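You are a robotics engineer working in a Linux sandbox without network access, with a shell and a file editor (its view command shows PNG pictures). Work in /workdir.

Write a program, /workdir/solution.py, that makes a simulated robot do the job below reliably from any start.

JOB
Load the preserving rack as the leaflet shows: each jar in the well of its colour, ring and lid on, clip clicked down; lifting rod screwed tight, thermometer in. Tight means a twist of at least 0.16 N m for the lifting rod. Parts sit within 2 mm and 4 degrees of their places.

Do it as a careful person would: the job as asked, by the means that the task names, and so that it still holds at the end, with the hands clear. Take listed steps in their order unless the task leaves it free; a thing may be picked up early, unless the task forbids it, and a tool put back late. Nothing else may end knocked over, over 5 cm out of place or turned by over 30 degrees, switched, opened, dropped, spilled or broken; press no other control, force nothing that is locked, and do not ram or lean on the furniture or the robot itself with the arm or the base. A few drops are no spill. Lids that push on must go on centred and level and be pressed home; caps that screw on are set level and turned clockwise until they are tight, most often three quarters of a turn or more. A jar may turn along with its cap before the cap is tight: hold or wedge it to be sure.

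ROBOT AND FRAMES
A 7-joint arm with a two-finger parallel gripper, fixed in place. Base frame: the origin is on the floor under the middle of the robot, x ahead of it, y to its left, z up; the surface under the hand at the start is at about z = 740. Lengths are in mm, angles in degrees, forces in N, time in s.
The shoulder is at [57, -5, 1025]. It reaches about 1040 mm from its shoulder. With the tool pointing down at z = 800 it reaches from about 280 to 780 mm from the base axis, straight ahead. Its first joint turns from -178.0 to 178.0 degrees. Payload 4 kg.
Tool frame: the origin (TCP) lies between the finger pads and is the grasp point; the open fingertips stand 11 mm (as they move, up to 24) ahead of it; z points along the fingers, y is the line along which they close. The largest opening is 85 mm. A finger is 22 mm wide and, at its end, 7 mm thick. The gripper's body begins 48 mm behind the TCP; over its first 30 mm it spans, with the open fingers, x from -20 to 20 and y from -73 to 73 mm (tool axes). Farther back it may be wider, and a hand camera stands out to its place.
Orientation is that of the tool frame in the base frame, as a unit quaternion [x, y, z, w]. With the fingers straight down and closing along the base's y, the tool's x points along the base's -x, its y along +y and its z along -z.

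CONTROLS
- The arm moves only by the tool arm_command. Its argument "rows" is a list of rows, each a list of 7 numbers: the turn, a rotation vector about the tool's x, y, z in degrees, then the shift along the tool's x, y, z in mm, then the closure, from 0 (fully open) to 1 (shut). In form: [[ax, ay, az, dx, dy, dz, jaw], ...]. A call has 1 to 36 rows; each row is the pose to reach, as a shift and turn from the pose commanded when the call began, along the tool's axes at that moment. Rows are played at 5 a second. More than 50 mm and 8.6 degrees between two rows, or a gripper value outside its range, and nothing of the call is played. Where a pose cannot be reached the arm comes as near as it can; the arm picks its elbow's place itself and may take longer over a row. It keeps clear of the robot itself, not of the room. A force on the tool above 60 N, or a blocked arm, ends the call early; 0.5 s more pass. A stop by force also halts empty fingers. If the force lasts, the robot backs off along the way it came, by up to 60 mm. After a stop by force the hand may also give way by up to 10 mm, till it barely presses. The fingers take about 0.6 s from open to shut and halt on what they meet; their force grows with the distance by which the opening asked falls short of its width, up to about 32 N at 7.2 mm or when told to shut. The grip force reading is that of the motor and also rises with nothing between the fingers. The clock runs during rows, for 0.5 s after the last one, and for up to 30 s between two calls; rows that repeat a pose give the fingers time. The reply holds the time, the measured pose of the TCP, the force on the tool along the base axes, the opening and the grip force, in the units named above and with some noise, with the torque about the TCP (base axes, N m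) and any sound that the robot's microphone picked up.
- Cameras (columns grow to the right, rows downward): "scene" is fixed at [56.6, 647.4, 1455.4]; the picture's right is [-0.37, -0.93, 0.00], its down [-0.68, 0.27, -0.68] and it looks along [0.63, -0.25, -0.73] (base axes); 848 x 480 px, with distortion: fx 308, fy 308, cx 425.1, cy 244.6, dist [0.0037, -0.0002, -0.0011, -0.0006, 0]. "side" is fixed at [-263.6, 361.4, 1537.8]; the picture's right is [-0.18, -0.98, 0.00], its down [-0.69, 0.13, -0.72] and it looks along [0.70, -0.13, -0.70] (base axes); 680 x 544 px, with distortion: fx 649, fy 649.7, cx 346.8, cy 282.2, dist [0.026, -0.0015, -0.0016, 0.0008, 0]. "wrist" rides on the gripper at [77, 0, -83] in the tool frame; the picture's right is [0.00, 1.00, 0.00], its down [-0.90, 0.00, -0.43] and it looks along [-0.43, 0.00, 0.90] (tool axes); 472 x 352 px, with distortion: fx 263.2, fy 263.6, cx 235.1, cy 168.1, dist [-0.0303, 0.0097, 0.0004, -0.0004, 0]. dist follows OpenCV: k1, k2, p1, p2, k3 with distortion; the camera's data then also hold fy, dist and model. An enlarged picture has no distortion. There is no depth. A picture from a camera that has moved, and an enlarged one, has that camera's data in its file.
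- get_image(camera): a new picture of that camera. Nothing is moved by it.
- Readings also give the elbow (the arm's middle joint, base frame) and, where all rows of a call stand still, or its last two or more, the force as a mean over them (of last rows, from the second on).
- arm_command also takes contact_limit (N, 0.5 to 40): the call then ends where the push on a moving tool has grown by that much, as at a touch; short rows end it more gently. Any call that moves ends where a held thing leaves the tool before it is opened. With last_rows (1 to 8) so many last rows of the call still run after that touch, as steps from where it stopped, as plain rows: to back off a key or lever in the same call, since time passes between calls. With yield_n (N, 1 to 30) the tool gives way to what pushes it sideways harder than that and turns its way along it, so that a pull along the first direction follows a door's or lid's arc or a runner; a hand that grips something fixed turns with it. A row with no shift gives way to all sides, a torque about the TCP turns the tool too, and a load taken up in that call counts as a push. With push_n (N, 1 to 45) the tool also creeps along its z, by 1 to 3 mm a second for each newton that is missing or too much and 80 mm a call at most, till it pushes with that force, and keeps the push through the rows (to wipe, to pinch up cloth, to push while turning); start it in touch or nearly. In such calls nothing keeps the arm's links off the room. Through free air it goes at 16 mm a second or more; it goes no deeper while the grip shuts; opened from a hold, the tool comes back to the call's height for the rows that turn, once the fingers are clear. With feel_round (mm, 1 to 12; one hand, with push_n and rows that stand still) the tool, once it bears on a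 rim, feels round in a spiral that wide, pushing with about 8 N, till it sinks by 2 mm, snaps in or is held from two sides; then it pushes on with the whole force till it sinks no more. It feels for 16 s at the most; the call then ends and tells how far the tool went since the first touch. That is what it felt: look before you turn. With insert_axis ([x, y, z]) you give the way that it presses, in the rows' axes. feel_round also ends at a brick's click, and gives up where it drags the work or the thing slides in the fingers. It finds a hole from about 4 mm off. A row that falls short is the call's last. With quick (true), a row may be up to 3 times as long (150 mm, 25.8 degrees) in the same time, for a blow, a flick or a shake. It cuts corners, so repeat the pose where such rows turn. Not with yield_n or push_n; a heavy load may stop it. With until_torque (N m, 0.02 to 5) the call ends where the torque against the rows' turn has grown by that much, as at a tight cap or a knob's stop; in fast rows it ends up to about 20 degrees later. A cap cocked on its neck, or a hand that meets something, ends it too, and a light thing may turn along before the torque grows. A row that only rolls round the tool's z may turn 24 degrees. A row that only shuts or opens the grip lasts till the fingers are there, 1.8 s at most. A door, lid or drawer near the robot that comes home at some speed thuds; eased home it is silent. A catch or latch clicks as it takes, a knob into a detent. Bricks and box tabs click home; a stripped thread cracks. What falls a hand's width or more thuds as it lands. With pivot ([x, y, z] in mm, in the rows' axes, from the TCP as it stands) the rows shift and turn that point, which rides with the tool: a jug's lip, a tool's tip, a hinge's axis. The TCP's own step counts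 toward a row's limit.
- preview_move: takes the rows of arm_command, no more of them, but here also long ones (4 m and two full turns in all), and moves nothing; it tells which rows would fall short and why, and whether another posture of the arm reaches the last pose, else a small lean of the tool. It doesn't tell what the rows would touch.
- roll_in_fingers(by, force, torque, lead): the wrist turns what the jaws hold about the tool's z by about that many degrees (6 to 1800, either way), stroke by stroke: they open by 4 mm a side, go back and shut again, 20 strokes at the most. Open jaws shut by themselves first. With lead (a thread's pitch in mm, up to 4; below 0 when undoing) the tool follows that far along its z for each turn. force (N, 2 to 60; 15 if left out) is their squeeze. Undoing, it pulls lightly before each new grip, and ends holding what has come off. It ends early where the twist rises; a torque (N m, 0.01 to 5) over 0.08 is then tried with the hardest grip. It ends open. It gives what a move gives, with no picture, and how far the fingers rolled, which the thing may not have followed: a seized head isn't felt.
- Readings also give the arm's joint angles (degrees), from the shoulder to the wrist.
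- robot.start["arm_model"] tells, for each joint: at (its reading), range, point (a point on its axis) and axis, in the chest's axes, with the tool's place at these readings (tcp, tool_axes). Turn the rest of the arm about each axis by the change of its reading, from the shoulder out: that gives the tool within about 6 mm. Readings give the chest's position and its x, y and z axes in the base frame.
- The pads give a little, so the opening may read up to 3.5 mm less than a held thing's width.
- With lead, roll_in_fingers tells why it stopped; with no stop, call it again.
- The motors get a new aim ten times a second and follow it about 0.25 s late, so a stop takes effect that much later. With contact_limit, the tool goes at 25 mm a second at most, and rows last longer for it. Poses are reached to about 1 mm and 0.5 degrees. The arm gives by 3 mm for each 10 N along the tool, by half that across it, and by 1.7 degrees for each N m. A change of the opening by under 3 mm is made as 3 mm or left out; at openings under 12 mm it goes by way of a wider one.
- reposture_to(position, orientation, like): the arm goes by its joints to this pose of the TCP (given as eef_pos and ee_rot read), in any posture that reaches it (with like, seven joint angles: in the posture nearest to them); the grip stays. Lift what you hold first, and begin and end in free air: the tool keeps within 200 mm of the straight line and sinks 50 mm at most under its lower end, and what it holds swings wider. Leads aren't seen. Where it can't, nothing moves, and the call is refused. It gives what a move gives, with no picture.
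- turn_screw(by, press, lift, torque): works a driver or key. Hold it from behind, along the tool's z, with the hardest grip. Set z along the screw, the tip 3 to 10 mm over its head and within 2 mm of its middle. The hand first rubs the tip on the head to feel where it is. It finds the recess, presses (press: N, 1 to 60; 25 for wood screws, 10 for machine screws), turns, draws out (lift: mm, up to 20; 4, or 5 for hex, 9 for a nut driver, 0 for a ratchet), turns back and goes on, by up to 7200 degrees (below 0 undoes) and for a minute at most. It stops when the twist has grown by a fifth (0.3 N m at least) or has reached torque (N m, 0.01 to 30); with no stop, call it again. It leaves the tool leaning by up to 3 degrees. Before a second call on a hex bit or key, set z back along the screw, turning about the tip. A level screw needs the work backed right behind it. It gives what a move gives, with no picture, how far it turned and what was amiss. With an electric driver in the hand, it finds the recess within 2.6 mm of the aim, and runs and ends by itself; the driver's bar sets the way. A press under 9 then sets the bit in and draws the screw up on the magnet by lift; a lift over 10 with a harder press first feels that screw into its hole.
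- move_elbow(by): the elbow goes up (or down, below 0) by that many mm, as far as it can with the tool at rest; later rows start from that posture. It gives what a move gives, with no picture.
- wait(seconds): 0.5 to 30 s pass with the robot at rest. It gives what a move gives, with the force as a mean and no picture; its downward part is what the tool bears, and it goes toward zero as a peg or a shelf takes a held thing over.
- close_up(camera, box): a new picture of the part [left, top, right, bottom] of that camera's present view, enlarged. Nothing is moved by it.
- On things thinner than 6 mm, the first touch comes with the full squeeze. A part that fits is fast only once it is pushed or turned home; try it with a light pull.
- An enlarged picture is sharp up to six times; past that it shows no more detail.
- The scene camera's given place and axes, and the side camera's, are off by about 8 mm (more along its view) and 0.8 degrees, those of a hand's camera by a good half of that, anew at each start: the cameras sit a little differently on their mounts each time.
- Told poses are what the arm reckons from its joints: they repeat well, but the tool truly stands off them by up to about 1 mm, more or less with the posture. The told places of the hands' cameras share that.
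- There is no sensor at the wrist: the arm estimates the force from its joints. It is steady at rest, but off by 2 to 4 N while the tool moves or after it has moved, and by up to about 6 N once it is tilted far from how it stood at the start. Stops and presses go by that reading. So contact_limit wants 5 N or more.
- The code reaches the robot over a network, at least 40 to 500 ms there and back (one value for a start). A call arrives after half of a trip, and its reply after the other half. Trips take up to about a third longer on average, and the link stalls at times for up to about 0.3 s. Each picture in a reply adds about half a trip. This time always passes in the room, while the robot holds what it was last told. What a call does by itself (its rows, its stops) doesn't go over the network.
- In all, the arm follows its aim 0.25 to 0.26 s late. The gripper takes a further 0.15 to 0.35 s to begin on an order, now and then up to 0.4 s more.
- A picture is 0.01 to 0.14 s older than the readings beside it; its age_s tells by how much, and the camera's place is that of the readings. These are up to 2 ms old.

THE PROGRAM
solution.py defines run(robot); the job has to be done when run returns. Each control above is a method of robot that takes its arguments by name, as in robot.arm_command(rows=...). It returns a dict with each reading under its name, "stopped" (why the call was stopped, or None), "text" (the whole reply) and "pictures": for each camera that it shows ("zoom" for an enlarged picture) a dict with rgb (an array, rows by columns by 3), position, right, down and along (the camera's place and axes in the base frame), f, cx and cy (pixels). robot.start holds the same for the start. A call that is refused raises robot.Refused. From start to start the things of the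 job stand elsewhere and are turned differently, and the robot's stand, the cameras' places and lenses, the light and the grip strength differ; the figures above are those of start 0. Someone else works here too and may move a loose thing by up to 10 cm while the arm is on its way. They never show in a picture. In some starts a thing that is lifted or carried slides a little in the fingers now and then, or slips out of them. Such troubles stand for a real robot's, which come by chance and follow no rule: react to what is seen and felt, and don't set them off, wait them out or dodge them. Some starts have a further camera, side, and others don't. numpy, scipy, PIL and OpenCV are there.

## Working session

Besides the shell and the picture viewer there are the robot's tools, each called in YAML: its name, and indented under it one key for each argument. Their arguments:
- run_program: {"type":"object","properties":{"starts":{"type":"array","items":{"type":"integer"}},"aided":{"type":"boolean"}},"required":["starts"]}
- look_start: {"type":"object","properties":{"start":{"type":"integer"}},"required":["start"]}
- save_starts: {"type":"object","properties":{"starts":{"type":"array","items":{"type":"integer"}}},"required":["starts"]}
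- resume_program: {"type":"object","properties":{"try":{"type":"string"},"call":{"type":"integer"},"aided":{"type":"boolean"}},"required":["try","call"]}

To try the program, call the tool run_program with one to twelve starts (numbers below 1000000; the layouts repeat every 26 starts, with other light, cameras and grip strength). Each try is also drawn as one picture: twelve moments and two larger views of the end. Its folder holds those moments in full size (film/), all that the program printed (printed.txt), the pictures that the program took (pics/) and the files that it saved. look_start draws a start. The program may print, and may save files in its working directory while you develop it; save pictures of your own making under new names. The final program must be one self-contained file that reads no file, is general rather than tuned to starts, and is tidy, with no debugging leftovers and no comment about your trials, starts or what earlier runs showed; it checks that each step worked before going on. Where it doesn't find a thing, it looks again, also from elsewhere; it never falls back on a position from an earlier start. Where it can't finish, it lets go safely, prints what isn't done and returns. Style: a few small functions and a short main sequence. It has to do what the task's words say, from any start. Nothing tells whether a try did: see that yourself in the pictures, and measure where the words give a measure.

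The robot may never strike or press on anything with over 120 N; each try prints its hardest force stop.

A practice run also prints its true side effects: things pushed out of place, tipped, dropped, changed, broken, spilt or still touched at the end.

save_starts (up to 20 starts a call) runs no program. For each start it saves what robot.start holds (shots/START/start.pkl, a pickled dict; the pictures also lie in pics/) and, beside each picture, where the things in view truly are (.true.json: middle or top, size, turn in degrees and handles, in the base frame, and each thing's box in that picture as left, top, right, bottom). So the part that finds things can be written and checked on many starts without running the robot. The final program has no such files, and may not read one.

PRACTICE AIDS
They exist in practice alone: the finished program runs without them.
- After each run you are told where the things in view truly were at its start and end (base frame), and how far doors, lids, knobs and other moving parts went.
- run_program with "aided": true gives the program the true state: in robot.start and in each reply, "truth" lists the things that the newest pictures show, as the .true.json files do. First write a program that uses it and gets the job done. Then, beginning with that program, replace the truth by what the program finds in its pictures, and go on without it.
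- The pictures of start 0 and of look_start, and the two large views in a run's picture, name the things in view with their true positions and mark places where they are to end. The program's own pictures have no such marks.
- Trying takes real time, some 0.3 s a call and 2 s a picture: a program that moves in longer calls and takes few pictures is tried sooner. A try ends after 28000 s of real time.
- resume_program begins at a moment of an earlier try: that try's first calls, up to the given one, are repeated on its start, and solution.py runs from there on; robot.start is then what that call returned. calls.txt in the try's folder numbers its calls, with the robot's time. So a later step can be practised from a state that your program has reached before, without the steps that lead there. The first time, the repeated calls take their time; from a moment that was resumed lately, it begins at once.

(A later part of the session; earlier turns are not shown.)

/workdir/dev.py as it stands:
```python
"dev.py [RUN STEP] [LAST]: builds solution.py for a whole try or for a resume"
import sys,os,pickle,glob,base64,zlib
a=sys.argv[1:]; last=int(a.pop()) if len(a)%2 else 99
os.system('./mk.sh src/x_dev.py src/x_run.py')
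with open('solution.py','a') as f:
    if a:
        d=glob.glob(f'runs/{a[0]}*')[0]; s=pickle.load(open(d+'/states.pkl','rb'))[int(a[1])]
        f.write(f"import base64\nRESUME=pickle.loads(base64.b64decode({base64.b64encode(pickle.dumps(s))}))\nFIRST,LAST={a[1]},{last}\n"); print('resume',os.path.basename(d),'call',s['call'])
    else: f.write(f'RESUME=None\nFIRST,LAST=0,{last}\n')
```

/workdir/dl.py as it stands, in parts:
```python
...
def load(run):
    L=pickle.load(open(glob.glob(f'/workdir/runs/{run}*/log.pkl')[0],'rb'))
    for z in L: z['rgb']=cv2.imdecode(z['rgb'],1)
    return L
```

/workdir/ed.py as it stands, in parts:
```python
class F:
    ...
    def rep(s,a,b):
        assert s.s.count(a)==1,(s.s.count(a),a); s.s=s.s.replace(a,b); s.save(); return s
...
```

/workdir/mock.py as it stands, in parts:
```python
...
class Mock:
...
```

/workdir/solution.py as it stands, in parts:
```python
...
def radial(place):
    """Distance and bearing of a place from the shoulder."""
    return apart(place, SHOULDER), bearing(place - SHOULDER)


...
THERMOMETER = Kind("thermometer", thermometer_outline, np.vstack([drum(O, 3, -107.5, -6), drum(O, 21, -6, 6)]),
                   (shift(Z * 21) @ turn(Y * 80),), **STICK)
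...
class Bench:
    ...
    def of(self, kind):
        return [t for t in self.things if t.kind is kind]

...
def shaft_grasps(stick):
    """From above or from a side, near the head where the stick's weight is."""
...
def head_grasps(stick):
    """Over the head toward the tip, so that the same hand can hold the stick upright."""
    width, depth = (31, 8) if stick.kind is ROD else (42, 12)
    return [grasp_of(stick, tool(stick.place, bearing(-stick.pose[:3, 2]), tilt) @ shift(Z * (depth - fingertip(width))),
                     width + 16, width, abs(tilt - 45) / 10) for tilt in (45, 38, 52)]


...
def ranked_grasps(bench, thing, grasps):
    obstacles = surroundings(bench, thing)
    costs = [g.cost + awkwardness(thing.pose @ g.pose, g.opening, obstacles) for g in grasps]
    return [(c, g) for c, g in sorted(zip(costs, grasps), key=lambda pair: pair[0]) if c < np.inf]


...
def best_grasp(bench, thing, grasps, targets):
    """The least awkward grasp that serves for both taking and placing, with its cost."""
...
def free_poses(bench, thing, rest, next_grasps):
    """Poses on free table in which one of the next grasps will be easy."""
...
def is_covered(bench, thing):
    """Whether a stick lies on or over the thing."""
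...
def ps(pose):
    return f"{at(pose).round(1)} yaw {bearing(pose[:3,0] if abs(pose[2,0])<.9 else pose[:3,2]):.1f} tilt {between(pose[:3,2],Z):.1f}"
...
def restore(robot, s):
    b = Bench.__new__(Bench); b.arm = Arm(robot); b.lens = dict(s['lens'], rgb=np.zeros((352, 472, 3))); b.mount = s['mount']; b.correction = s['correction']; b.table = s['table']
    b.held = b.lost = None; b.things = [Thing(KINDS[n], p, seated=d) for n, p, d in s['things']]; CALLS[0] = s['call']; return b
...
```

```bash
cd /workdir; cat src/e_bench.py src/f_hand.py
```

```text
# ---------------------------------------------------------------- the workplace

STOCK = {**dict.fromkeys([BOARD, STAND, *JARS.values(), ROD, THERMOMETER], 1), RING: 4, LID: 4, CLIP: 4}
SURE = 0.5                              # the match from which a thing counts as seen
SIGHT = 14.5                            # the camera's clearest line of sight, from the tool's z


class Bench:
    """The arm, its camera, and what is known of the things on the table."""

    def __init__(self, robot):
        self.arm = Arm(robot)
        self.lens = robot.start["pictures"]["wrist"]
        self.mount = inverse(self.arm.pose) @ camera_pose(self.lens)
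        self.correction = np.eye(4)
        self.things = []
        self.table = None
        self.held = None                # the thing in the fingers, and the grasp
        self.lost = None                # the kind of a thing that went missing, and where

    def of(self, kind):
        return [t for t in self.things if t.kind is kind]

    def loose(self, kind):
        return [t for t in self.of(kind) if not t.seated]

    @property
    def rack(self):
        return self.of(RACK)[0].pose

    def obstacles(self, *but):
        return np.vstack([np.empty((0, 3))] + [t.points for t in self.things if t not in but])

    def picture(self, points, margin=10):
        """An enlarged wrist picture that takes in the points."""
        local = carry(inverse(self.arm.pose @ self.mount @ self.correction), points)
        pixels = local[:, :2] / local[:, 2:].clip(30) * self.lens["f"] + [self.lens["cx"], self.lens["cy"]]
        size = np.array(self.lens["rgb"].shape[1::-1])
        margin = margin * self.lens["f"] / local[:, 2].clip(30).mean()
        low = (pixels.min(0) - margin).clip(0, size - 60)
        high = (pixels.max(0) + margin).clip(low + 60, size)
        reply = self.arm.robot.close_up(camera="wrist", box=[int(v) for v in (*low, *high)])
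        return View(reply["pictures"]["zoom"], self.arm.pose, self.arm.width, self.correction)

    def look(self, place, radius, distance=410, side=0.0, slant=None, offset=O):
        """Moves the camera over a place and takes a picture; none where it can't get there."""
        reach, angle = radial(place + offset)
        slant = np.clip((reach - 620) / 14, 0, 35) if slant is None else slant
        pose = tool(O, angle + side, slant + SIGHT)
        sight = heading(angle + side) * np.sin(np.radians(slant)) - Z * np.cos(np.radians(slant))
        goal = shift(place + offset - distance * sight - at(pose @ self.mount)) @ pose
        path = self.arm.plan(goal, self.obstacles())
        if path is None or self.arm.follow(path):
            return []
        return [self.picture(circle(place, radius, Z)[:, :3], 0)]

    def on_table(self, place):
        """Whether a loose thing could be there."""
        x, y, _ = carry(inverse(self.of(LEAFLET)[0].pose), place)
        return depth_in(self.table, place) > 0 and not (x > 0 and abs(y) < 205)


def sweep(bench):
    """Close views that cover the table within the arm's reach."""
    views = []
    for i, reach in enumerate((330, 510, 690, 860)):
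        for angle in np.arange(-90, 120, np.degrees(200 / reach))[::(-1) ** i]:
            if depth_in(bench.table, polar(reach, angle, TABLE)) > 10:
                views += bench.look(polar(reach, angle, TABLE), 175)
    return views


def find_rack(bench, views):
    """Finds the rack and the leaflet, and sets the camera true by the rack."""
    for kind, depth in ((RACK, 80), (LEAFLET, 100)):
        found = locate(kind, views, lambda p: depth_in(bench.table, p) > depth, 1)
        if not found or found[0].match < 0.4:
            raise Trouble(f"the {kind.name} was not found")
        bench.things.append(found[0])
    rack = bench.of(RACK)[0]
    middle, across = rack.place + Z * 10, heading(radial(rack.place)[1] + 90)
    close = [v for s in (-150, 150) for v in bench.look(middle, 110, 330, offset=across * s)]
    for distance, side, slant in ((300, 90, 10), (230, 120, -SIGHT), (230, 0, -SIGHT), (230, -120, -SIGHT),
                                  (300, -90, 10)):
        close += bench.look(middle, 110, distance, side, slant)
    bench.correction, measured = calibrate(rack, close)
    if measured.match < 0.7:
        raise Trouble("the rack was not seen clearly")
    rack.pose = measured.pose
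    for view in views:
        view.pose = view.told @ bench.correction
    leaflet = bench.of(LEAFLET)[0]
    leaflet.pose = fit(LEAFLET, leaflet.pose, views, 10).pose


def add_things(bench, kind, views):
    """Adds what the views show of a kind's missing things."""
    def is_new(place):
        return bench.on_table(place) and all(
            apart(place, t.place) > (25 if t.kind is kind else 0) for t in bench.things)

    missing = STOCK[kind] - len(bench.of(kind))
    found = [t for t in locate(kind, views, is_new, missing) if t.match > SURE][:missing]
    bench.things += found


def survey(bench):
    """Finds the table and everything on it."""
    bench.arm.straighten()
    angles = sorted(range(-60, 101, 40), reverse=bool(radial(at(bench.arm.pose))[1] > 20))
    wide = [v for a in angles for v in bench.look(polar(660, a, TABLE), 600, 455, slant=20)]
    bench.table = table_outline(wide)
    views = sweep(bench)
    bench.table = table_outline(wide + views)
    find_rack(bench, views)
    for view in views:
        view.hide(bench.of(LEAFLET)[0].points)
    for kind in STOCK:
        add_things(bench, kind, views)


# ---------------------------------------------------------------- choosing grasps and places

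@dataclass
class Grasp:
    pose: np.ndarray                    # the hand, in the thing's frame
    opening: float
    width: float                        # what the fingers read when they hold it
    cost: float = 0.0
    gentle: bool = False


def pinch(place, facing, tilt, width):
    """The hand with the low end of its pads, shut to `width`, at a place."""
    x = -11 * np.clip(tilt / 40, -1, 1)
    lift = (11 - abs(x)) * abs(np.sin(np.radians(tilt)))
    return tool(place + Z * lift, facing, tilt) @ shift([-x, 0, -fingertip(width)])


def grasp_of(thing, hand, opening, width, cost=0.0, gentle=False):
    return Grasp(inverse(thing.pose) @ hand, opening, width, cost, gentle)


def jar_grasps(jar):
    return [grasp_of(jar, tool(carry(jar.pose, Z * 52), facing, tilt), opening, 53.5, tilt / 8 + cost)
            for facing in ROUND for tilt in (0, 8, 16, 26) for opening, cost in ((74, 0), (63, 1))]


def lid_grasps(lid):
    return [grasp_of(lid, pinch(lid.place + Z * 2.5, facing, tilt, 54), opening, 53.5, tilt / 12 + cost)
            for facing in ROUND for tilt in (0, 10, 20, 30, 42) for opening, cost in ((70, 0), (62, 1))]


def tab_grasps(ring, depth, gentle):
    """The fingers stand on both sides of the tab, `depth` under its lower face."""
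    hand = shift([39, 0, -depth]) @ pinch(O, 180, 0, 12)
    return [Grasp(about(X * 39, turn(X * lean) @ turn(Y * tilt)) @ hand, 19, 11, (abs(lean) + abs(tilt)) / 2, gentle)
            for lean in (0, -3, 3) for tilt in (0, -3, 3)]


def leg_grasps(clip, tilts, cost=0.0):
    """Across the legs of a clip that lies on its side; tilted from its hump toward its feet."""
    feet = bearing(-clip.pose[:3, 2])
    place = carry(clip.pose, Z * 2) - Z * 6.3
    return [grasp_of(clip, pinch(place, feet + back, tilt, 61), opening, 60, cost + extra + abs(tilt - tilts[0]) / 15)
            for back in ((0,) if tilts[0] else (0, 180)) for tilt in tilts for opening, extra in ((76, 0), (68, 1))]


def lying_clip_grasps(clip):
    along = bearing(clip.pose[:3, 0])
    hump = carry(clip.pose, Z * 19) - Z * 5.5
    by_hump = [grasp_of(clip, pinch(hump, along + back, tilt, 2), 16, 1, 3 + tilt / 15)
               for back in (0, 180) for tilt in (0, 15, 30, 45)]
    return leg_grasps(clip, (0, 15, 30, 45, 55)) + by_hump


def turning_clip_grasps(clip):
    return leg_grasps(clip, (45, 40, 50))


def hump_grasps(clip):
    along = bearing(clip.pose[:3, 0])
    return [grasp_of(clip, pinch(carry(clip.pose, Z * 11), along + back, tilt, 16), 32, 16, abs(tilt) / 8)
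            for back in (0, 180) for tilt in (0, 10, 20, 30)]


def shaft_grasps(stick):
    """From above or from a side, near the head where the stick's weight is."""
    along, grasps = stick.pose[:3, 2], []
    width = 8 if stick.kind is ROD else 6
    for down, roll, tilt, back in itertools.product((32, 48, 70), (0, -15, 15, -30, 30, -45, 45), (0, 15, 30, 45), (0, 180)):
        place = stick.place - along * down
        hand = tool(place, bearing(along) + back, tilt) @ shift([8 * tilt / 45, 0, 6 - fingertip(width)])
        grasps.append(grasp_of(stick, about(place, turn(along * roll)) @ hand, 22, width,
                               abs(roll) / 20 + tilt / 25 + (down - 32) / 12))
    return grasps


def head_grasps(stick):
    """Over the head toward the tip, so that the same hand can hold the stick upright."""
    width, depth = (31, 8) if stick.kind is ROD else (42, 12)
    return [grasp_of(stick, tool(stick.place, bearing(-stick.pose[:3, 2]), tilt) @ shift(Z * (depth - fingertip(width))),
                     width + 16, width, abs(tilt - 45) / 10) for tilt in (45, 38, 52)]


def backed(hand):
    return hand @ shift(-Z * 72 / max(-hand[2, 2], 0.75))


def raised(hand, height=70):
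    return shift(Z * height) @ hand


def awkwardness(hand, opening, obstacles):
    """The cost of having the hand at a thing, and of the ways there and back; infinite if it won't do."""
    if hand[2, 2] > -0.45 or wrist_angles(hand) is None:
        return np.inf
    poses = hand, backed(hand), raised(hand)
    cost = sum(map(strain, poses)) / 2
    if cost == np.inf or hand_bottom(hand, opening) < TABLE - 0.5:
        return np.inf
    near = obstacles[apart(obstacles, at(hand)) < 330]
    gap = min(hand_gap(pose, opening, near) for pose in (*poses, hand @ shift(-Z * 25)))
    return cost + max(0, 10 - gap) / 3 if gap > 1.5 else np.inf


def surroundings(bench, thing):
    """What the hand must keep off; it may touch the board that a ring lies on."""
    return bench.obstacles(thing, *(bench.of(BOARD) if thing.kind is RING else ()))


def ranked_grasps(bench, thing, grasps):
    obstacles = surroundings(bench, thing)
    costs = [g.cost + awkwardness(thing.pose @ g.pose, g.opening, obstacles) for g in grasps]
    return [(c, g) for c, g in sorted(zip(costs, grasps), key=lambda pair: pair[0]) if c < np.inf]


def ranked_targets(bench, thing, grasp, targets, roll):
    """The targets, and their twins, at which the grasp can deliver the thing; the best first."""
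    obstacles, found = surroundings(bench, thing), []
    for i, target in enumerate(targets):
        for pose in (target @ turn(Z * a) for a in thing.kind.twins):
            cost = awkwardness(pose @ grasp.pose, grasp.opening, obstacles)
            if cost < np.inf:
                found.append((cost + i / 10 + abs(wrist_angles(pose @ grasp.pose)[3] - roll) / 150, pose))
        if found and min(cost for cost, _ in found) < 1.5 + i / 8:
            break
    return sorted(found, key=lambda pair: pair[0])


def best_grasp(bench, thing, grasps, targets):
    """The least awkward grasp that serves for both taking and placing, with its cost."""
    best = np.inf, None
    for cost, grasp in ranked_grasps(bench, thing, grasps)[:25]:
        if cost < best[0] - 0.7:
            placed = ranked_targets(bench, thing, grasp, targets, wrist_angles(thing.pose @ grasp.pose)[3])
            if placed and cost + placed[0][0] < best[0]:
                best = cost + placed[0][0], grasp
    return best


def free_spots(bench, thing):
    """Roomy places within easy reach, the best first."""
    nearest = cKDTree(bench.obstacles(thing)[:, :2])
    spots = [polar(r, a, TABLE) for r in range(380, 690, 25) for a in np.arange(-80, 110, 1500 / r)]
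    room = [min(nearest.query(s[:2])[0], depth_in(bench.table, s) + 10, 110) for s in spots]
    worth = [r - apart(s, thing.place) / 25 - abs(radial(s)[0] - 540) / 10 for r, s in zip(room, spots)]
    chosen = []
    for i in np.argsort(worth)[::-1]:
        if room[i] > 45 and len(chosen) < 12 and all(apart(spots[i], s) > 55 for s in chosen):
            chosen.append(spots[i])
    return chosen


def free_poses(bench, thing, rest, next_grasps):
    """Poses on free table in which one of the next grasps will be easy."""
    nearest, found = cKDTree(bench.obstacles(thing)[:, :2]), []
    for i, spot in enumerate(free_spots(bench, thing)):
        for angle in range(0, 360, 30 if len(thing.kind.turns) > 1 else 360):
            there = Thing(thing.kind, flat(spot, radial(spot)[1] + angle) @ rest)
            if (nearest.query(there.points[:, :2])[0].min() > 18
                    and min(depth_in(bench.table, p) for p in there.points[::7]) > 25):
                obstacles = surroundings(bench, thing)
                cost = min(g.cost + awkwardness(there.pose @ g.pose, g.opening, obstacles)
                           for g in next_grasps(there)[:4])
                found.append((cost + i / 5, there.pose))
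    return [pose for cost, pose in sorted(found, key=lambda pair: pair[0])[:14] if cost < 8]


# ---------------------------------------------------------------- taking and setting down

def holds(arm, grasp):
    return grasp.width - 4.5 < arm.width < grasp.width + 3.5


def lose(bench, thing, place):
    """Forgets where a thing is, so that it will be looked for round the place."""
    bench.things.remove(thing)
    bench.lost = thing.kind, place * [1, 1, 0] + Z * TABLE
    raise Trouble(f"the {thing.kind.name} is not where it was")


def look_again(bench, thing, slack=None):
    """Updates a thing's pose from a new picture; tells how far it was off."""
    view = bench.picture(thing.points)
    seen = fit(thing.kind, thing.pose, [view], 5, slack)
    if seen.match < 0.4:
        lose(bench, thing, thing.place)
    if thing.views and apart(seen.place, thing.place) < 4:
        seen = fit(thing.kind, seen.pose, [view] * 3 + thing.views, 2, slack)
    off = np.linalg.norm(seen.points - thing.points, axis=1).max()
    thing.pose, thing.match, thing.views = seen.pose, seen.match, [view]
    return off


def take(bench, thing, grasp):
    """Goes over the thing, looks at it once more, grips it and lifts it."""
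    arm = bench.arm
    for _ in range(3):
        arm.opening = grasp.opening
        hand = thing.pose @ grasp.pose
        arm.travel(backed(hand), bench.obstacles(), then=[hand, raised(hand)])
        if look_again(bench, thing) < 6:
            break
    hand = thing.pose @ grasp.pose
    if awkwardness(hand, grasp.opening, surroundings(bench, thing)) == np.inf:
        raise Trouble(f"no room to grip the {thing.kind.name}")
    arm.line(hand @ shift(-Z * 34))
    touched = arm.line(hand @ shift(-Z * 8), contact_limit=8)
    if touched or arm.line(hand @ shift(Z * 2 * grasp.gentle), contact_limit=6):
        if np.linalg.norm(at(arm.pose) - at(hand)) > 3.5:
            raise Trouble(f"the hand met something at the {thing.kind.name}")
    arm.grip(9.5 if grasp.gentle else 0)
    if not holds(arm, grasp):
        arm.grip(grasp.opening)
        raise Trouble(f"the fingers missed the {thing.kind.name}")
    sideways = Y * at(inverse(arm.pose) @ hand)[1]
    arm.load = Thing(thing.kind, inverse(arm.pose @ shift(sideways)) @ thing.pose)
    bench.held = thing, grasp
    arm.line(raised(arm.pose, 4 if grasp.gentle else 70), 10)


def regauge(bench):
    """Measures how the thing sits in the fingers now."""
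    arm, (thing, grasp) = bench.arm, bench.held
    if not holds(arm, grasp):
        raise Trouble(f"the {thing.kind.name} slipped out")
    expected = Thing(thing.kind, arm.pose @ arm.load.pose)
    view = bench.picture(expected.points)
    seen = fit(thing.kind, expected.pose, [view], 5, (4, 0.4, 3, 0.7, 5, 0.7), arm.pose @ shift(Z * 15))
    if seen.match > 0.45:
        arm.load.pose = inverse(arm.pose) @ seen.pose


def bring(bench, targets, height=45):
    """Carries the thing over one of the targets and tells which."""
    arm, (thing, grasp) = bench.arm, bench.held
    for _, target in ranked_targets(bench, thing, grasp, targets, arm.reading["joint angles"][6])[:6]:
        hand = target @ inverse(arm.load.pose)
        path = arm.plan(raised(hand, height), bench.obstacles(thing), then=[hand])
        if path:
            if arm.follow(path):
                raise Trouble(f"the arm was stopped with the {thing.kind.name}")
            regauge(bench)
            return target
    raise Trouble(f"no way to bring the {thing.kind.name} to its place")


def lower(bench, target, entry=3.0):
    """Lowers the thing till it bears on something; tells how much too high it is then."""
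    arm = bench.arm
    hand = target @ inverse(arm.load.pose)
    arm.line(raised(hand, entry + 12), 10)
    if not arm.line(raised(hand, entry + 2), contact_limit=7):
        arm.line(raised(hand, -6), contact_limit=6)
    return arm.pose[2, 3] - hand[2, 3]


def let_go(bench, pose=None):
    """Opens the fingers and draws the hand back."""
    arm, (thing, grasp) = bench.arm, bench.held
    thing.pose, thing.views = arm.pose @ arm.load.pose if pose is None else pose, []
    arm.load = bench.held = None
    arm.grip(grasp.opening)
    arm.line(backed(arm.pose), 15)


def settled(bench, target):
    """The target, moved level to where the held thing is."""
    return shift((at(bench.arm.pose @ bench.arm.load.pose) - at(target)) * [1, 1, 0]) @ target


def set_down(bench, targets):
    target = bring(bench, targets)
    if lower(bench, target) > 6:
        raise Trouble("the place to set it down is not free")
    let_go(bench, settled(bench, target))


def is_covered(bench, thing):
    """Whether a stick lies on or over the thing."""
    for stick in bench.loose(ROD) + bench.loose(THERMOMETER):
        if stick is not thing:
            distance, nearest = cKDTree(thing.points[:, :2]).query(stick.points[:, :2])
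            under = thing.points[nearest[distance < 5], 2].max(initial=0)
            if (stick.points[distance < 5, 2] > under).any():
                return True
    return False


def take_one(bench, things, grasps_of, targets_of):
    """Takes the handiest of the things and tells its targets; None where none can be taken."""
    best = np.inf, None
    for thing in sorted(things, key=lambda t: radial(t.place)[0]):
        if best[0] > 3 and not is_covered(bench, thing):
            targets = targets_of(thing)
            cost, grasp = best_grasp(bench, thing, grasps_of(thing), targets)
            if cost < best[0]:
                best = cost, (thing, grasp, targets)
    if best[1] is None:
        return None
    thing, grasp, targets = best[1]
    take(bench, thing, grasp)
    return targets
```

```bash
cd /workdir; cat src/g_job.py src/x_dev.py src/x_run.py t3.py t4.py mock.py ed.py dl.py vz.py mont.py
```

```text
# ---------------------------------------------------------------- the job

def lay_aside(bench, things):
    """Lays one of the things on free table, turned for the grasp that it needs next."""
    kind = things[0].kind
    first, then = {CLIP: (lying_clip_grasps, turning_clip_grasps), LID: (lid_grasps, lid_grasps)}.get(
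        kind, (shaft_grasps, head_grasps))
    targets = take_one(bench, things, first, lambda t: free_poses(bench, t, kind.rests[0], then))
    if targets:
        set_down(bench, targets)
    return bool(targets)


def make_room(bench, things):
    """Moves away what lies nearest to things that can't be taken."""
    others = [t for kind in (ROD, THERMOMETER, LID, CLIP) for t in bench.loose(kind)
              if t not in things and not is_upright(t)]
    gaps = {t: min(cKDTree(t.points).query(thing.points)[0].min() for thing in things) for t in others}
    if not any(gaps[t] < 70 and lay_aside(bench, [t]) for t in sorted(others, key=gaps.get)):
        raise Trouble(f"no {things[0].kind.name} can be taken")


def is_upright(thing):
    return thing.kind is not LID and between(thing.pose[:3, 2], Z) < 25


def in_stock(bench, kind):
    """The loose things of a kind; looks over the table again where none is known."""
    if not bench.loose(kind):
        add_things(bench, kind, sweep(bench))
    if not bench.loose(kind):
        raise Trouble(f"no {kind.name} was found")
    return bench.loose(kind)


def fetch(bench, kind, grasps_of, target):
    while not take_one(bench, in_stock(bench, kind), grasps_of, lambda thing: [target]):
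        make_room(bench, bench.loose(kind))
    return bench.held[0]


def confirm(bench, thing, target, slack, within=2.0):
    """Looks at a thing that was let go and marks it as seated if it is."""
    look_again(bench, thing, slack)
    off = min(np.linalg.norm(carry(target @ turn(Z * a), thing.kind.body) - thing.points, axis=1).max()
              for a in thing.kind.twins) if len(thing.kind.twins) < 3 else np.linalg.norm(thing.place - at(target))
    if off > within:
        raise Trouble(f"the {thing.kind.name} sits {off:.1f} mm off")
    thing.seated = True


def on_jar(bench, colour, height, angle=0.0):
    jar = bench.of(JARS[colour])[0]
    return flat(jar.place + Z * height, bearing(bench.rack[:3, 0]) + angle)


def seat_jar(bench, colour):
    well = bench.rack @ shift(WELL_CIRCLE * heading(WELLS[colour]) + Z * 7)
    jar = fetch(bench, JARS[colour], jar_grasps, well)
    target = bring(bench, [well])
    if lower(bench, target, 16) > 3:
        raise Trouble("the jar does not go into its well")
    let_go(bench, settled(bench, target))
    jar.seated = True
    bench.picture(jar.points)


def overhangs(bench, ring):
    return abs(ring.pose[:3, 0] @ bench.of(BOARD)[0].pose[:3, 0]) < 0.35


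def turn_ring(bench):
    """Turns a ring on its rails, so that the fingers can reach down past its tab."""
    def crosswise(ring):
        return [about(ring.place, turn(Z * a)) @ ring.pose for a in (90, -90)]

    targets = take_one(bench, in_stock(bench, RING), lambda r: tab_grasps(r, 0, True), crosswise)
    if not targets:
        raise Trouble("no ring can be taken")
    arm, (ring, grasp) = bench.arm, bench.held
    target = ranked_targets(bench, ring, grasp, targets, arm.reading["joint angles"][6])[0][1]
    angle, start = turn_of(target @ inverse(ring.pose))[2], arm.pose
    arm.follow([about(ring.place, turn(Z * angle * s)) @ start for s in np.linspace(0, 1, 19)[1:]])
    arm.nudge(-Z * 3)
    let_go(bench, target)


def seat_ring(bench, colour):
    target = on_jar(bench, colour, 56, 0 if colour in ("purple", "yellow") else 180)
    if not any(overhangs(bench, ring) for ring in in_stock(bench, RING)):
        turn_ring(bench)
    ready = [ring for ring in bench.loose(RING) if overhangs(bench, ring)]
    if not take_one(bench, ready, lambda r: tab_grasps(r, 7, False), lambda ring: [target]):
        raise Trouble("the ring can't be taken")
    ring = bench.held[0]
    hand = bring(bench, [target]) @ inverse(bench.arm.load.pose)
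    for height in (22, 11, 0.8):
        bench.arm.line(raised(hand, height), 5)
    let_go(bench)
    confirm(bench, ring, target, (3, 3, 2, 3, 3, 5), 3)


def seat_lid(bench, colour):
    target = on_jar(bench, colour, 58)
    lid = fetch(bench, LID, lid_grasps, target)
    target = bring(bench, [target])
    if lower(bench, target, 6) > 2.5:
        raise Trouble("the lid does not go on")
    bench.arm.nudge(-Z * 4)
    bench.arm.nudge(Z * 3)
    let_go(bench, settled(bench, target))
    confirm(bench, lid, target, (3, 3, 2, 3, 3, 0))


def stand_clip_up(bench):
    """Turns a clip from its side onto its feet; lays it handier first where that is needed."""
    clips = in_stock(bench, CLIP)
    targets = take_one(bench, clips, turning_clip_grasps, lambda c: free_poses(bench, c, CLIP.rests[1], hump_grasps))
    if targets:
        set_down(bench, targets)
    elif not lay_aside(bench, clips):
        make_room(bench, clips)


def press_home(bench, place):
    """Presses straight down in steps till the snap is heard."""
    arm = bench.arm
    free = arm.reading["force"][2]
    for _ in range(12):
        arm.nudge((place - at(arm.pose)) * [0.7, 0.7, 0] - Z * 3.5)
        if "snap" in arm.reading["text"]:
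            return True
        if arm.reading["force"][2] - free > 34:
            break
    return False


def seat_clip(bench, colour):
    target = on_jar(bench, colour, 63, 90)
    while not take_one(bench, list(filter(is_upright, in_stock(bench, CLIP))), hump_grasps, lambda clip: [target]):
        stand_clip_up(bench)
    arm, clip = bench.arm, bench.held[0]
    target = bring(bench, [target], 55)
    if lower(bench, target, 26) > 4:
        raise Trouble("the clip does not go over the lid")
    level = arm.pose
    snapped = press_home(bench, at(target @ inverse(arm.load.pose)))
    arm.nudge(Z * max(arm.reading["force"][2] - 3, 0) * 0.55)
    let_go(bench, target)
    if not snapped:
        raise Trouble("the clip did not click")
    clip.seated = True
    bench.picture(clip.points)


def insert_stick(bench, kind, target, depth):
    """Takes a stick by its head, turns it upright and lowers its tip `depth` into a hole."""
    while not take_one(bench, in_stock(bench, kind), head_grasps, lambda stick: [target]):
        if not lay_aside(bench, bench.loose(kind)):
            make_room(bench, bench.loose(kind))
    target = bring(bench, [target], depth + 20)
    return target, lower(bench, target, depth)


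def seat_rod(bench):
    arm = bench.arm
    target, high = insert_stick(bench, ROD, bench.rack @ shift(Z * (26 + 127 - 2.2)), 2.2)
    rod = bench.held[0]
    if high > 1.5:
        raise Trouble("the rod did not find its thread")
    arm.nudge(-Z * 4)
    let_go(bench, target)
    hand = tool(rod.place + Z * 9, radial(rod.place)[1])
    arm.opening = 50
    arm.travel(backed(hand), bench.obstacles())
    bench.picture(rod.points)
    arm.line(raised(hand, 25))
    arm.line(hand, contact_limit=8)
    for _ in range(6):
        text = arm.call("roll_in_fingers", by=720, force=15, torque=0.25, lead=1.5)["text"]
        if "rose to the torque" in text:
            break
    arm.grip(50)
    arm.line(backed(arm.pose))
    if "rose to the torque" not in text:
        raise Trouble("the rod did not come tight")
    rod.seated = True


def seat_thermometer(bench):
    target, high = insert_stick(bench, THERMOMETER, bench.rack @ shift(TUBE + Z * (107.5 - 45)), 45)
    thermometer = bench.held[0]
    if high > 30:
        raise Trouble("the thermometer did not find its tube")
    let_go(bench)
    thermometer.seated = True
    bench.picture(thermometer.points)


def recover(bench):
    raise Trouble("no recovery yet")


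def steps():
    """The leaflet's order."""
    others = ("green", "purple", "yellow")
    return ([(seat_jar, c) for c in WELLS] + [(step, "orange") for step in (seat_ring, seat_lid, seat_clip)]
            + [(step, c) for step in (seat_ring, seat_lid, seat_clip) for c in others]
            + [(seat_rod,), (seat_thermometer,)])


# ================================================================ development wrapper
import pickle, time, traceback
np.set_printoptions(suppress=True, precision=1, linewidth=200)
LOG, PICS, T0 = [], [], time.time()
CALLS = [0]
def out(*a):
    with open('log.txt', 'a') as f: print(f'[{CALLS[0]}]', *a, file=f)
def ps(pose):
    return f"{at(pose).round(1)} yaw {bearing(pose[:3,0] if abs(pose[2,0])<.9 else pose[:3,2]):.1f} tilt {between(pose[:3,2],Z):.1f}"
_view = View.__init__
def view_init(self, picture, hand, opening, correction):
    _view(self, picture, hand, opening, correction); self.n = len(PICS)
    z = {k: v for k, v in picture.items() if k != 'rgb'}
    z.update(rgb=cv2.imencode('.png', picture['rgb'])[1], tool=hand, width=opening, correction=correction, call=CALLS[0], name=traceback.extract_stack()[-3].name, fits=[], truth=TRUTH[0]); PICS.append(z)
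View.__init__ = view_init
TRUTH = [None]
class Spy:
    def __init__(s, r): s.r = r; s.start = r.start; s.Refused = r.Refused
    def __getattr__(s, n):
        def f(**k):
            CALLS[0] += 1
            r = getattr(s.r, n)(**k)
            if 'truth' in r: TRUTH[0] = r['truth']
            ex = ' | '.join(l for l in r['text'].split('\n') if not l.startswith(('time_s','eef_pos','ee_rot','force:','moment','width','gripper_force','joint','elbow','chest','truth','mean force','stopped','stops so','no fault')))
            if n == 'preview_move':
                if 'fall short' in ex: out('   preview', ex[ex.find('('):][:150])
            elif n != 'close_up' and (r.get('stopped') or ex or n != 'arm_command' or VERBOSE):
                st = (r.get('stopped') or '').replace('the force on the tool changed by as much as was asked', 'TOUCH').split('; the commanded')[0]
                out('  ', n[:4], r.get('eef_pos'), 'F', r.get('force'), 'w', r.get('width'), st, ex[:200], r.get('joint angles') if n != 'arm_command' else '')
            return r
        return f
VERBOSE = False
def true_near(kind, p):
    name = kind.name.split()[-1]
    c = [t for t in TRUTH[0] or [] if t['name'].endswith(name)]
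    if not c: return ''
    t = min(c, key=lambda t: apart(np.array(t['centre']), p))
    return f"TRUE {t['centre']} yaw {t['yaw']} tilt {t['tilt']} z {t['foot_top_z']}" if apart(np.array(t['centre']), p) < 80 else ''
def report(bench):
    out('correction', at(bench.correction), turn_of(bench.correction).round(2).tolist())
    for t in bench.things: out(' ', t.kind.name, ps(t.pose), f'm {t.match:.2f} v{len(t.views)}', true_near(t.kind, t.place)[:26])
def dump(bench):
    pickle.dump(PICS, open('log.pkl', 'wb'))
    pickle.dump(state(bench), open('state.pkl', 'wb'))
def state(bench):
    return dict(correction=bench.correction, table=bench.table, mount=bench.mount, lens={k: bench.lens[k] for k in ('f', 'cx', 'cy')}, things=[(t.kind.name, t.pose, t.seated) for t in bench.things], call=CALLS[0])

_fit = fit
def fit(kind, pose, views, *a, **k):
    t = _fit(kind, pose, views, *a, **k)
    who = traceback.extract_stack()[-2].name
    if who not in ('locate', 'find_rack'):
        d = inverse(k.get('frame', a[2] if len(a) > 2 else level_frame(pose)))
        e = d @ t.pose @ inverse(pose) @ inverse(d)
        PICS[views[0].n]['fits'].append((kind.name, pose, t.pose, t.match))
        out(f'  {who} #{views[0].n} {kind.name} m {t.match:.2f} d', at(e), turn_of(e), ps(t.pose), true_near(kind, t.place) if len(views) == 1 else '')
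    return t
_take = take
def take(bench, thing, grasp):
    h = thing.pose @ grasp.pose
    out('take', thing.kind.name, 'polar', to_polar(h, 0).round(), 'open', grasp.opening, 'cost', round(grasp.cost, 1), f't {time.time()-T0:.0f}')
    _take(bench, thing, grasp); out('  width', bench.arm.width)
_lower = lower
def lower(bench, target, *a):
    h = _lower(bench, target, *a); hand = target @ inverse(bench.arm.load.pose)
    out('  lower', to_polar(hand, 0).round(), 'err', at(bench.arm.pose) - at(hand), turn_of(inverse(hand) @ bench.arm.pose)); return h
STATES = {}
KINDS = {k.name: k for k in (*STOCK, RACK, LEAFLET)}
def restore(robot, s):
    b = Bench.__new__(Bench); b.arm = Arm(robot); b.lens = dict(s['lens'], rgb=np.zeros((352, 472, 3))); b.mount = s['mount']; b.correction = s['correction']; b.table = s['table']
    b.held = b.lost = None; b.things = [Thing(KINDS[n], p, seated=d) for n, p, d in s['things']]; CALLS[0] = s['call']; return b
def run(robot):
    bench = restore(Spy(robot), RESUME) if RESUME else Bench(Spy(robot))
    try:
        if not RESUME: survey(bench); report(bench)
        for i, (step, *a) in list(enumerate(steps()))[FIRST:LAST]:
            STATES[i] = state(bench); out('STEP', i, step.__name__, *a)
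            step(bench, *a)
        STATES[i + 1] = state(bench)
    except Trouble as e: print('TROUBLE', e); out('TROUBLE', e)
    finally:
        dump(bench); pickle.dump(STATES, open('states.pkl', 'wb')); out('real', time.time() - T0)
from vz import *; from dl import *; import time, lib, pickle, mock, solution as S
L=load('017'); V=[S.View(z,z['tool'],z['width'],np.eye(4)) for z in L]
sub=lambda n:[v for v,z in zip(V,L) if z['name']==n]
b=S.Bench(mock.Mock(12,S)); b.table=table_outline(sub('wide')+sub('tile')); cal=iter(sub('cal')); b.look=lambda *a,**k:[v for v in [next(cal,None)] if v]
views=sub('tile'); S.find_rack(b,views)
for k in S.STOCK: S.add_things(b,k,views)
pickle.dump(S.state(b),open('tmp/s12.pkl','wb'))
"dry run of the planning with a mock robot"
import sys,pickle,time,os,mock,numpy as np, solution as S
def dry(s,n=12,verbose=True):
    m=mock.Mock(n,S); b=S.restore(m,s); b.arm.straighten()
    S.look_again=lambda *a:0; S.regauge=lambda b:0; S.holds=lambda *a:True; b.picture=lambda *a:None; S.confirm=lambda b,t,*a:setattr(t,'seated',True); S.press_home=lambda *a:True
    m.roll_in_fingers=lambda **k:{'text':'rose to the torque'}
    S.out=lambda *a:print(*a) if verbose and a[0] in('take','STEP','  lower') else 0
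    for step,*a in S.steps():
        S.out('STEP',step.__name__,*a); step(b,*a)
if __name__=='__main__': dry(pickle.load(open('tmp/s12.pkl','rb')))
import pickle,numpy as np,json,cv2
from scipy.spatial.transform import Rotation as Rot
class Mock:
    class Refused(Exception): pass
    def __init__(s,n,S):
        s.S=S; s.start=pickle.load(open(f'/workdir/shots/{n}/start.pkl','rb')); s.start['truth']=json.load(open(f'/workdir/shots/{n}/pics/000_side.true.json'))['things']
        s.T=S.shift(s.start['eef_pos'])@S.turn(Rot.from_quat(s.start['ee_rot']).as_rotvec(degrees=True)); s.w=85; s.n=0
    def rd(s):
        s.n+=1; q=s.S.wrist_angles(s.T) or (0,0,0,0)
        return {'eef_pos':list(s.T[:3,3]),'ee_rot':list(Rot.from_matrix(s.T[:3,:3]).as_quat()),'width':s.w,'stopped':None,'text':'','joint angles':[0,0,0,*np.round(q)],'force':[0,0,0]}
    def arm_command(s,rows,**k):
        assert 1<=len(rows)<=36; p=np.zeros(6)
        for r in rows:
            assert np.linalg.norm(r[3:6]-p[3:])<=50 and np.degrees((Rot.from_rotvec(p[:3],degrees=True).inv()*Rot.from_rotvec(r[:3],degrees=True)).magnitude())<=8.6,(r,p); p=np.array(r[:6])
        s.T=s.T@s.S.shift(p[3:])@s.S.turn(p[:3]); s.w=85*(1-rows[-1][6]); return s.rd()
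    def preview_move(s,rows): return {'text':''}
    def reposture_to(s,position,orientation,like): s.T=s.S.shift(position)@s.S.turn(Rot.from_quat(orientation).as_rotvec(degrees=True)); return s.rd()
    def close_up(s,camera,box):
        assert 0<=box[0]<box[2]<=472 and 0<=box[1]<box[3]<=352,box
        return {'pictures':{'zoom':{'rgb':np.zeros((351,472,3),np.uint8)}}}
class F:
    def __init__(s,n): s.n='/workdir/src/'+n; s.s=open(s.n).read()
    def rep(s,a,b):
        assert s.s.count(a)==1,(s.s.count(a),a); s.s=s.s.replace(a,b); s.save(); return s
    def cut(s,a,b,new):
        i=s.s.index(a); j=s.s.index(b,i+1) if b else len(s.s); s.s=s.s[:i]+new+s.s[j:]; s.save(); return s
    def save(s): open(s.n,'w').write(s.s)
import pickle,cv2,glob,numpy as np
def load(run):
    L=pickle.load(open(glob.glob(f'/workdir/runs/{run}*/log.pkl')[0],'rb'))
    for z in L: z['rgb']=cv2.imdecode(z['rgb'],1)
    return L
import cv2,numpy as np
from lib import *
from mont import mont
np.set_printoptions(suppress=True,precision=2,linewidth=200)
def draw(z,v,things,outline=None,S=2):
    im=cv2.resize(np.ascontiguousarray(z['rgb'][:,:,::-1]),None,fx=S,fy=S,interpolation=cv2.INTER_CUBIC)
    for t in things:
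        p,n,_=placed_edges(outline or t.kind.outline,t.pose,v.eye)
        for u in (v.project(p)+.5)*S-.5:
            if abs(u).max()<5000: cv2.circle(im,(int(u[0]*8),int(u[1]*8)),10,(255,0,255) if t.match>.6 else (0,255,255),-1,cv2.LINE_AA,3)
    return im
import sys, cv2, numpy as np
def mont(files, out, cols, scale=1.0, cell=None):
    ims=[cv2.imread(f) if isinstance(f,str) else f for f in files]
    ims=[i for i in ims if i is not None]
    def rs(i):
        s=scale if cell is None else min(cell[0]/i.shape[1],cell[1]/i.shape[0])
        return cv2.resize(i,None,fx=s,fy=s,interpolation=cv2.INTER_AREA if s<1 else cv2.INTER_CUBIC)
    ims=[rs(i) for i in ims]
    h=max(i.shape[0] for i in ims); w=max(i.shape[1] for i in ims)
    rows=(len(ims)+cols-1)//cols
    M=np.zeros((rows*h,cols*w,3),np.uint8)
    for k,i in enumerate(ims):
        M[(k//cols)*h:(k//cols)*h+i.shape[0],(k%cols)*w:(k%cols)*w+i.shape[1]]=i
    cv2.imwrite(out,M)
if __name__=='__main__':
    mont(sys.argv[4:],sys.argv[1],int(sys.argv[2]),float(sys.argv[3]))
```

View /workdir/start0/pics/000_scene.png

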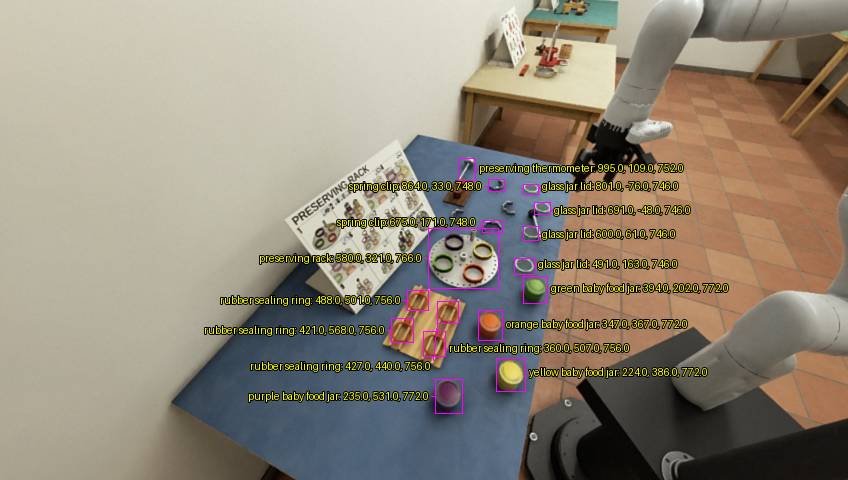

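```bash
cd /workdir; python - <<'E'
from ed import F
F('x_dev.py').rep("traceback.extract_stack()[-3].name","traceback.extract_stack()[-3:][0].name")
E
python dev.py; time python t3.py; time python t4.py
```

```text
STEP seat_jar purple
take purple jar polar [626.  31. 792.   0.   0.  -1.] open 74 cost 0.0 t 1
  lower [365.  32. 799.   0.   0.  -1.] err [ 0.  0. -6.] [-0. -0.  0.]
STEP seat_jar green
take green jar polar [387.  63. 792.   0.   0.  -3.] open 74 cost 0.0 t 1
  lower [399.  18. 799.   0.   0.  -3.] err [ 0. -0. -6.] [ 0.  0. -0.]
STEP seat_jar orange
take orange jar polar [578.  39. 792.  -0.  -0.   6.] open 74 cost 0.0 t 2
  lower [484.  24. 799.   0.   0.   7.] err [-0.  0. -6.] [-0. -0. -0.]
STEP seat_jar yellow
take yellow jar polar [511.  75. 792.   0.   0.  -0.] open 74 cost 0.0 t 2
  lower [457.  35. 799.   0.   0. -19.] err [ 0.  0. -6.] [-0. -0.  0.]
STEP seat_ring orange
take ring polar [536.  47. 779.  -0.  -0.  87.] open 19 cost 0.0 t 2
take ring polar [500.  52. 772.   0.   0.  -7.] open 19 cost 0.0 t 2
STEP seat_lid orange
take lid polar [499.  -2. 763.  -0.  -0.   2.] open 70 cost 0.0 t 3
  lower [484.  24. 828.   0.   0. -23.] err [-0. -0. -6.] [-0. -0.  0.]
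STEP seat_clip orange
take clip polar [786.   1. 763.  -6. -40.  -9.] open 76 cost 0.3 t 6
  lower [530.  80. 765. -50.   1.  88.] err [ 0. -0. -6.] [ 0. -0.  0.]
take clip polar [530.  78. 794.  -0.  -0.   0.] open 32 cost 0.0 t 6
  lower [484.  24. 845.   0.   0.  22.] err [ 0.  0. -6.] [0. 0. 0.]
STEP seat_ring green
take ring polar [548.  57. 779.  -0.  -0.  78.] open 19 cost 0.0 t 7
take ring polar [521.  62. 772.   0.   0. -17.] open 19 cost 0.0 t 7
STEP seat_ring purple
take ring polar [622.  47. 779.  -0.  -0.  88.] open 19 cost 0.0 t 7
take ring polar [586.  51. 772.   0.   0.  -6.] open 19 cost 0.0 t 7
STEP seat_ring yellow
take ring polar [633.  55. 779.  -0.  -0.  80.] open 19 cost 0.0 t 7
take ring polar [603.  60. 772.   0.   0. -14.] open 19 cost 0.0 t 7
STEP seat_lid green
take lid polar [571.  -8. 763.   0.   0.  -7.] open 70 cost 0.0 t 7
  lower [399.  18. 828.   0.   0. -18.] err [ 0.  0. -6.] [0. 0. 0.]
STEP seat_lid purple
take lid polar [616.  21. 763.   0.   0. -21.] open 70 cost 0.0 t 9
  lower [365.  32. 828.   0.   0. -31.] err [ 0.  0. -6.] [-0. -0.  0.]
STEP seat_lid yellow
take lid polar [679.   2. 763.   0.   0. -32.] open 70 cost 0.0 t 10
  lower [457.  35. 828.   0.   0. -34.] err [ 0.  0. -6.] [-0. -0.  0.]
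STEP seat_clip green
take clip polar [478.   8. 763.  38.  11. 106.] open 76 cost 0.3 t 12
  lower [630.  24. 765. -50.   1.  89.] err [-0. -0. -6.] [ 0.  0. -0.]
take clip polar [630.  22. 794.  -0.  -0.   0.] open 32 cost 0.0 t 12
  lower [399.  18. 845.  -0.  -0.  27.] err [-0. -0. -6.] [ 0.  0. -0.]
STEP seat_clip purple
take clip polar [539.   4. 763.  18. -41.  23.] open 76 cost 0.0 t 13
  lower [580.  -4. 767.  45.   1. -89.] err [ 0. -0. -6.] [-0.  0.  0.]
take clip polar [580.  -2. 794.   0.   0.  -0.] open 32 cost 0.0 t 13
  lower [365.  32. 845.  -0.  -0.  14.] err [-0. -0. -6.] [-0. -0.  0.]
STEP seat_clip yellow
take clip polar [676. -13. 763.  -7. -44.  -9.] open 76 cost 0.0 t 14
  lower [580.  -4. 767.  45.   1. -89.] err [ 0.  0. -6.] [ 0. -0.  0.]
take clip polar [580.  -2. 794.   0.   0.  -0.] open 32 cost 0.0 t 14
  lower [457.  35. 845.  -0.  -0.  11.] err [ 0.  0. -6.] [-0. -0.  0.]
STEP seat_rod
take lifting rod polar [643.  11. 772.  -0.  -0.   7.] open 22 cost 0.0 t 15
  lower [606.   9. 771.   0.   0.  93.] err [ 0.  0. -6.] [0. 0. 0.]
take lifting rod polar [605.  13. 767. -45.   1. -91.] open 47 cost 0.0 t 15
  lower [ 422.   26.  903.   39.   -7. -100.] err [ 0. -0. -6.] [-0.  0. -0.]
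STEP seat_thermometer
real	0m33.889s
user	0m39.612s
sys	0m13.075s
Traceback (most recent call last):
  File "/workdir/t4.py", line 10, in <module>
    if __name__=='__main__': dry(pickle.load(open('tmp/s12.pkl','rb')))
                             ~~~^^^^^^^^^^^^^^^^^^^^^^^^^^^^^^^^^^^^^^^
  File "/workdir/t4.py", line 9, in dry
    S.out('STEP',step.__name__,*a); step(b,*a)
                                    ~~~~^^^^^^
  File "/workdir/solution.py", line 1350, in seat_thermometer
    target, high = insert_stick(bench, THERMOMETER, bench.rack @ shift(TUBE + Z * (107.5 - 45)), 45)
                   ~~~~~~~~~~~~^^^^^^^^^^^^^^^^^^^^^^^^^^^^^^^^^^^^^^^^^^^^^^^^^^^^^^^^^^^^^^^^^^^^^
  File "/workdir/solution.py", line 1319, in insert_stick
    make_room(bench, bench.loose(kind))
    ~~~~~~~~~^^^^^^^^^^^^^^^^^^^^^^^^^^
  File "/workdir/solution.py", line 1179, in make_room
    raise Trouble(f"no {things[0].kind.name} can be taken")
solution.Trouble: no thermometer can be taken

real	0m16.232s
user	0m15.907s
sys	0m0.305s
```

```bash
cd /workdir; cat > t5.py <<'E'
import pickle,mock,solution as S
from solution import *
b=restore(mock.Mock(12,S),pickle.load(open('tmp/s12.pkl','rb')))
report=lambda b:[print(t.kind.name,ps(t.pose),radial(t.place)) for t in b.things]
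report(b)
t=b.of(THERMOMETER)[0]
print([round(c,1) for c,g in ranked_grasps(b,t,head_grasps(t))],[round(c,1) for c,g in ranked_grasps(b,t,shaft_grasps(t))][:10], is_covered(b,t))
print(len(free_poses(b,t,THERMOMETER.rests[0],head_grasps)))
print(best_grasp(b,t,shaft_grasps(t),free_poses(b,t,THERMOMETER.rests[0],head_grasps)))
E
python t5.py
```

```text
rack [437.  192.6 740. ] yaw 135.9 tilt 0.0 (np.float64(423.35779170249947), np.float64(27.064350384856407))
leaflet [657.6 389.2 740. ] yaw 46.6 tilt 0.0 (np.float64(713.1130114088461), np.float64(33.074622833019085))
ring board [399.  480.1 740. ] yaw 134.4 tilt 0.0 (np.float64(587.7090103543588), np.float64(54.77244017999664))
stand [846.3 152.7 740. ] yaw 135.1 tilt 0.0 (np.float64(801.0072413081767), np.float64(10.986498201004459))
purple jar [598.7 318.6 740. ] yaw 0.0 tilt 0.0 (np.float64(625.8678929875074), np.float64(30.603823352501436))
green jar [233.5 346.2 740. ] yaw 0.0 tilt 0.0 (np.float64(387.2646052045281), np.float64(63.38627306497696))
orange jar [511.7 361.  740. ] yaw 0.0 tilt 0.0 (np.float64(578.2171164797618), np.float64(38.63008884802625))
yellow jar [191.  493.8 740. ] yaw 0.0 tilt 0.0 (np.float64(510.87296712799514), np.float64(75.13649935203111))
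lifting rod [722.1 127.2 756.3] yaw 17.5 tilt 84.8 (np.float64(674.16711559832), np.float64(10.876935974636705))
thermometer [949.7 157.2 761.3] yaw -35.7 tilt 79.5 (np.float64(903.5094961012029), np.float64(10.0225776667876))
ring [331.8 487.3 755. ] yaw -45.2 tilt 0.0 (np.float64(557.9348243523017), np.float64(60.85131837003651))
ring [459.9 479.9 755. ] yaw -45.0 tilt 0.0 (np.float64(624.6363699730866), np.float64(50.193228804336094))
ring [393.3 547.3 755. ] yaw -44.7 tilt 0.0 (np.float64(640.8089948611982), np.float64(58.66343339403864))
ring [398.4 419.4 755. ] yaw -45.8 tilt 0.0 (np.float64(538.9252846261447), np.float64(51.09684563759801))
lid [738.4  27.6 740. ] yaw 0.0 tilt 0.0 (np.float64(678.9910605954675), np.float64(2.3304241786889888))
lid [633.4 224.8 740. ] yaw 0.0 tilt 0.0 (np.float64(615.8569033034076), np.float64(21.406695957712934))
lid [558.4 -19.8 740. ] yaw 0.0 tilt 0.0 (np.float64(498.8053450006022), np.float64(-2.276201001646427))
lid [625.9 -79.2 740. ] yaw 0.0 tilt 0.0 (np.float64(571.4642940136746), np.float64(-7.969892667724558))
clip [851.5  11.4 748. ] yaw -97.9 tilt 90.0 (np.float64(791.5673609421483), np.float64(0.8285320085445936))
clip [ 726.4 -150.1  748. ] yaw -112.1 tilt 90.0 (np.float64(683.0611542660175), np.float64(-12.698117659875415))
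clip [531.1  74.1 748. ] yaw 24.2 tilt 90.0 (np.float64(476.8587145150939), np.float64(8.945091050771776))
clip [604.9  36.5 748. ] yaw -63.2 tilt 90.0 (np.float64(546.141832770378), np.float64(3.8371913205692088))
[] [] False
14
(inf, None)
```

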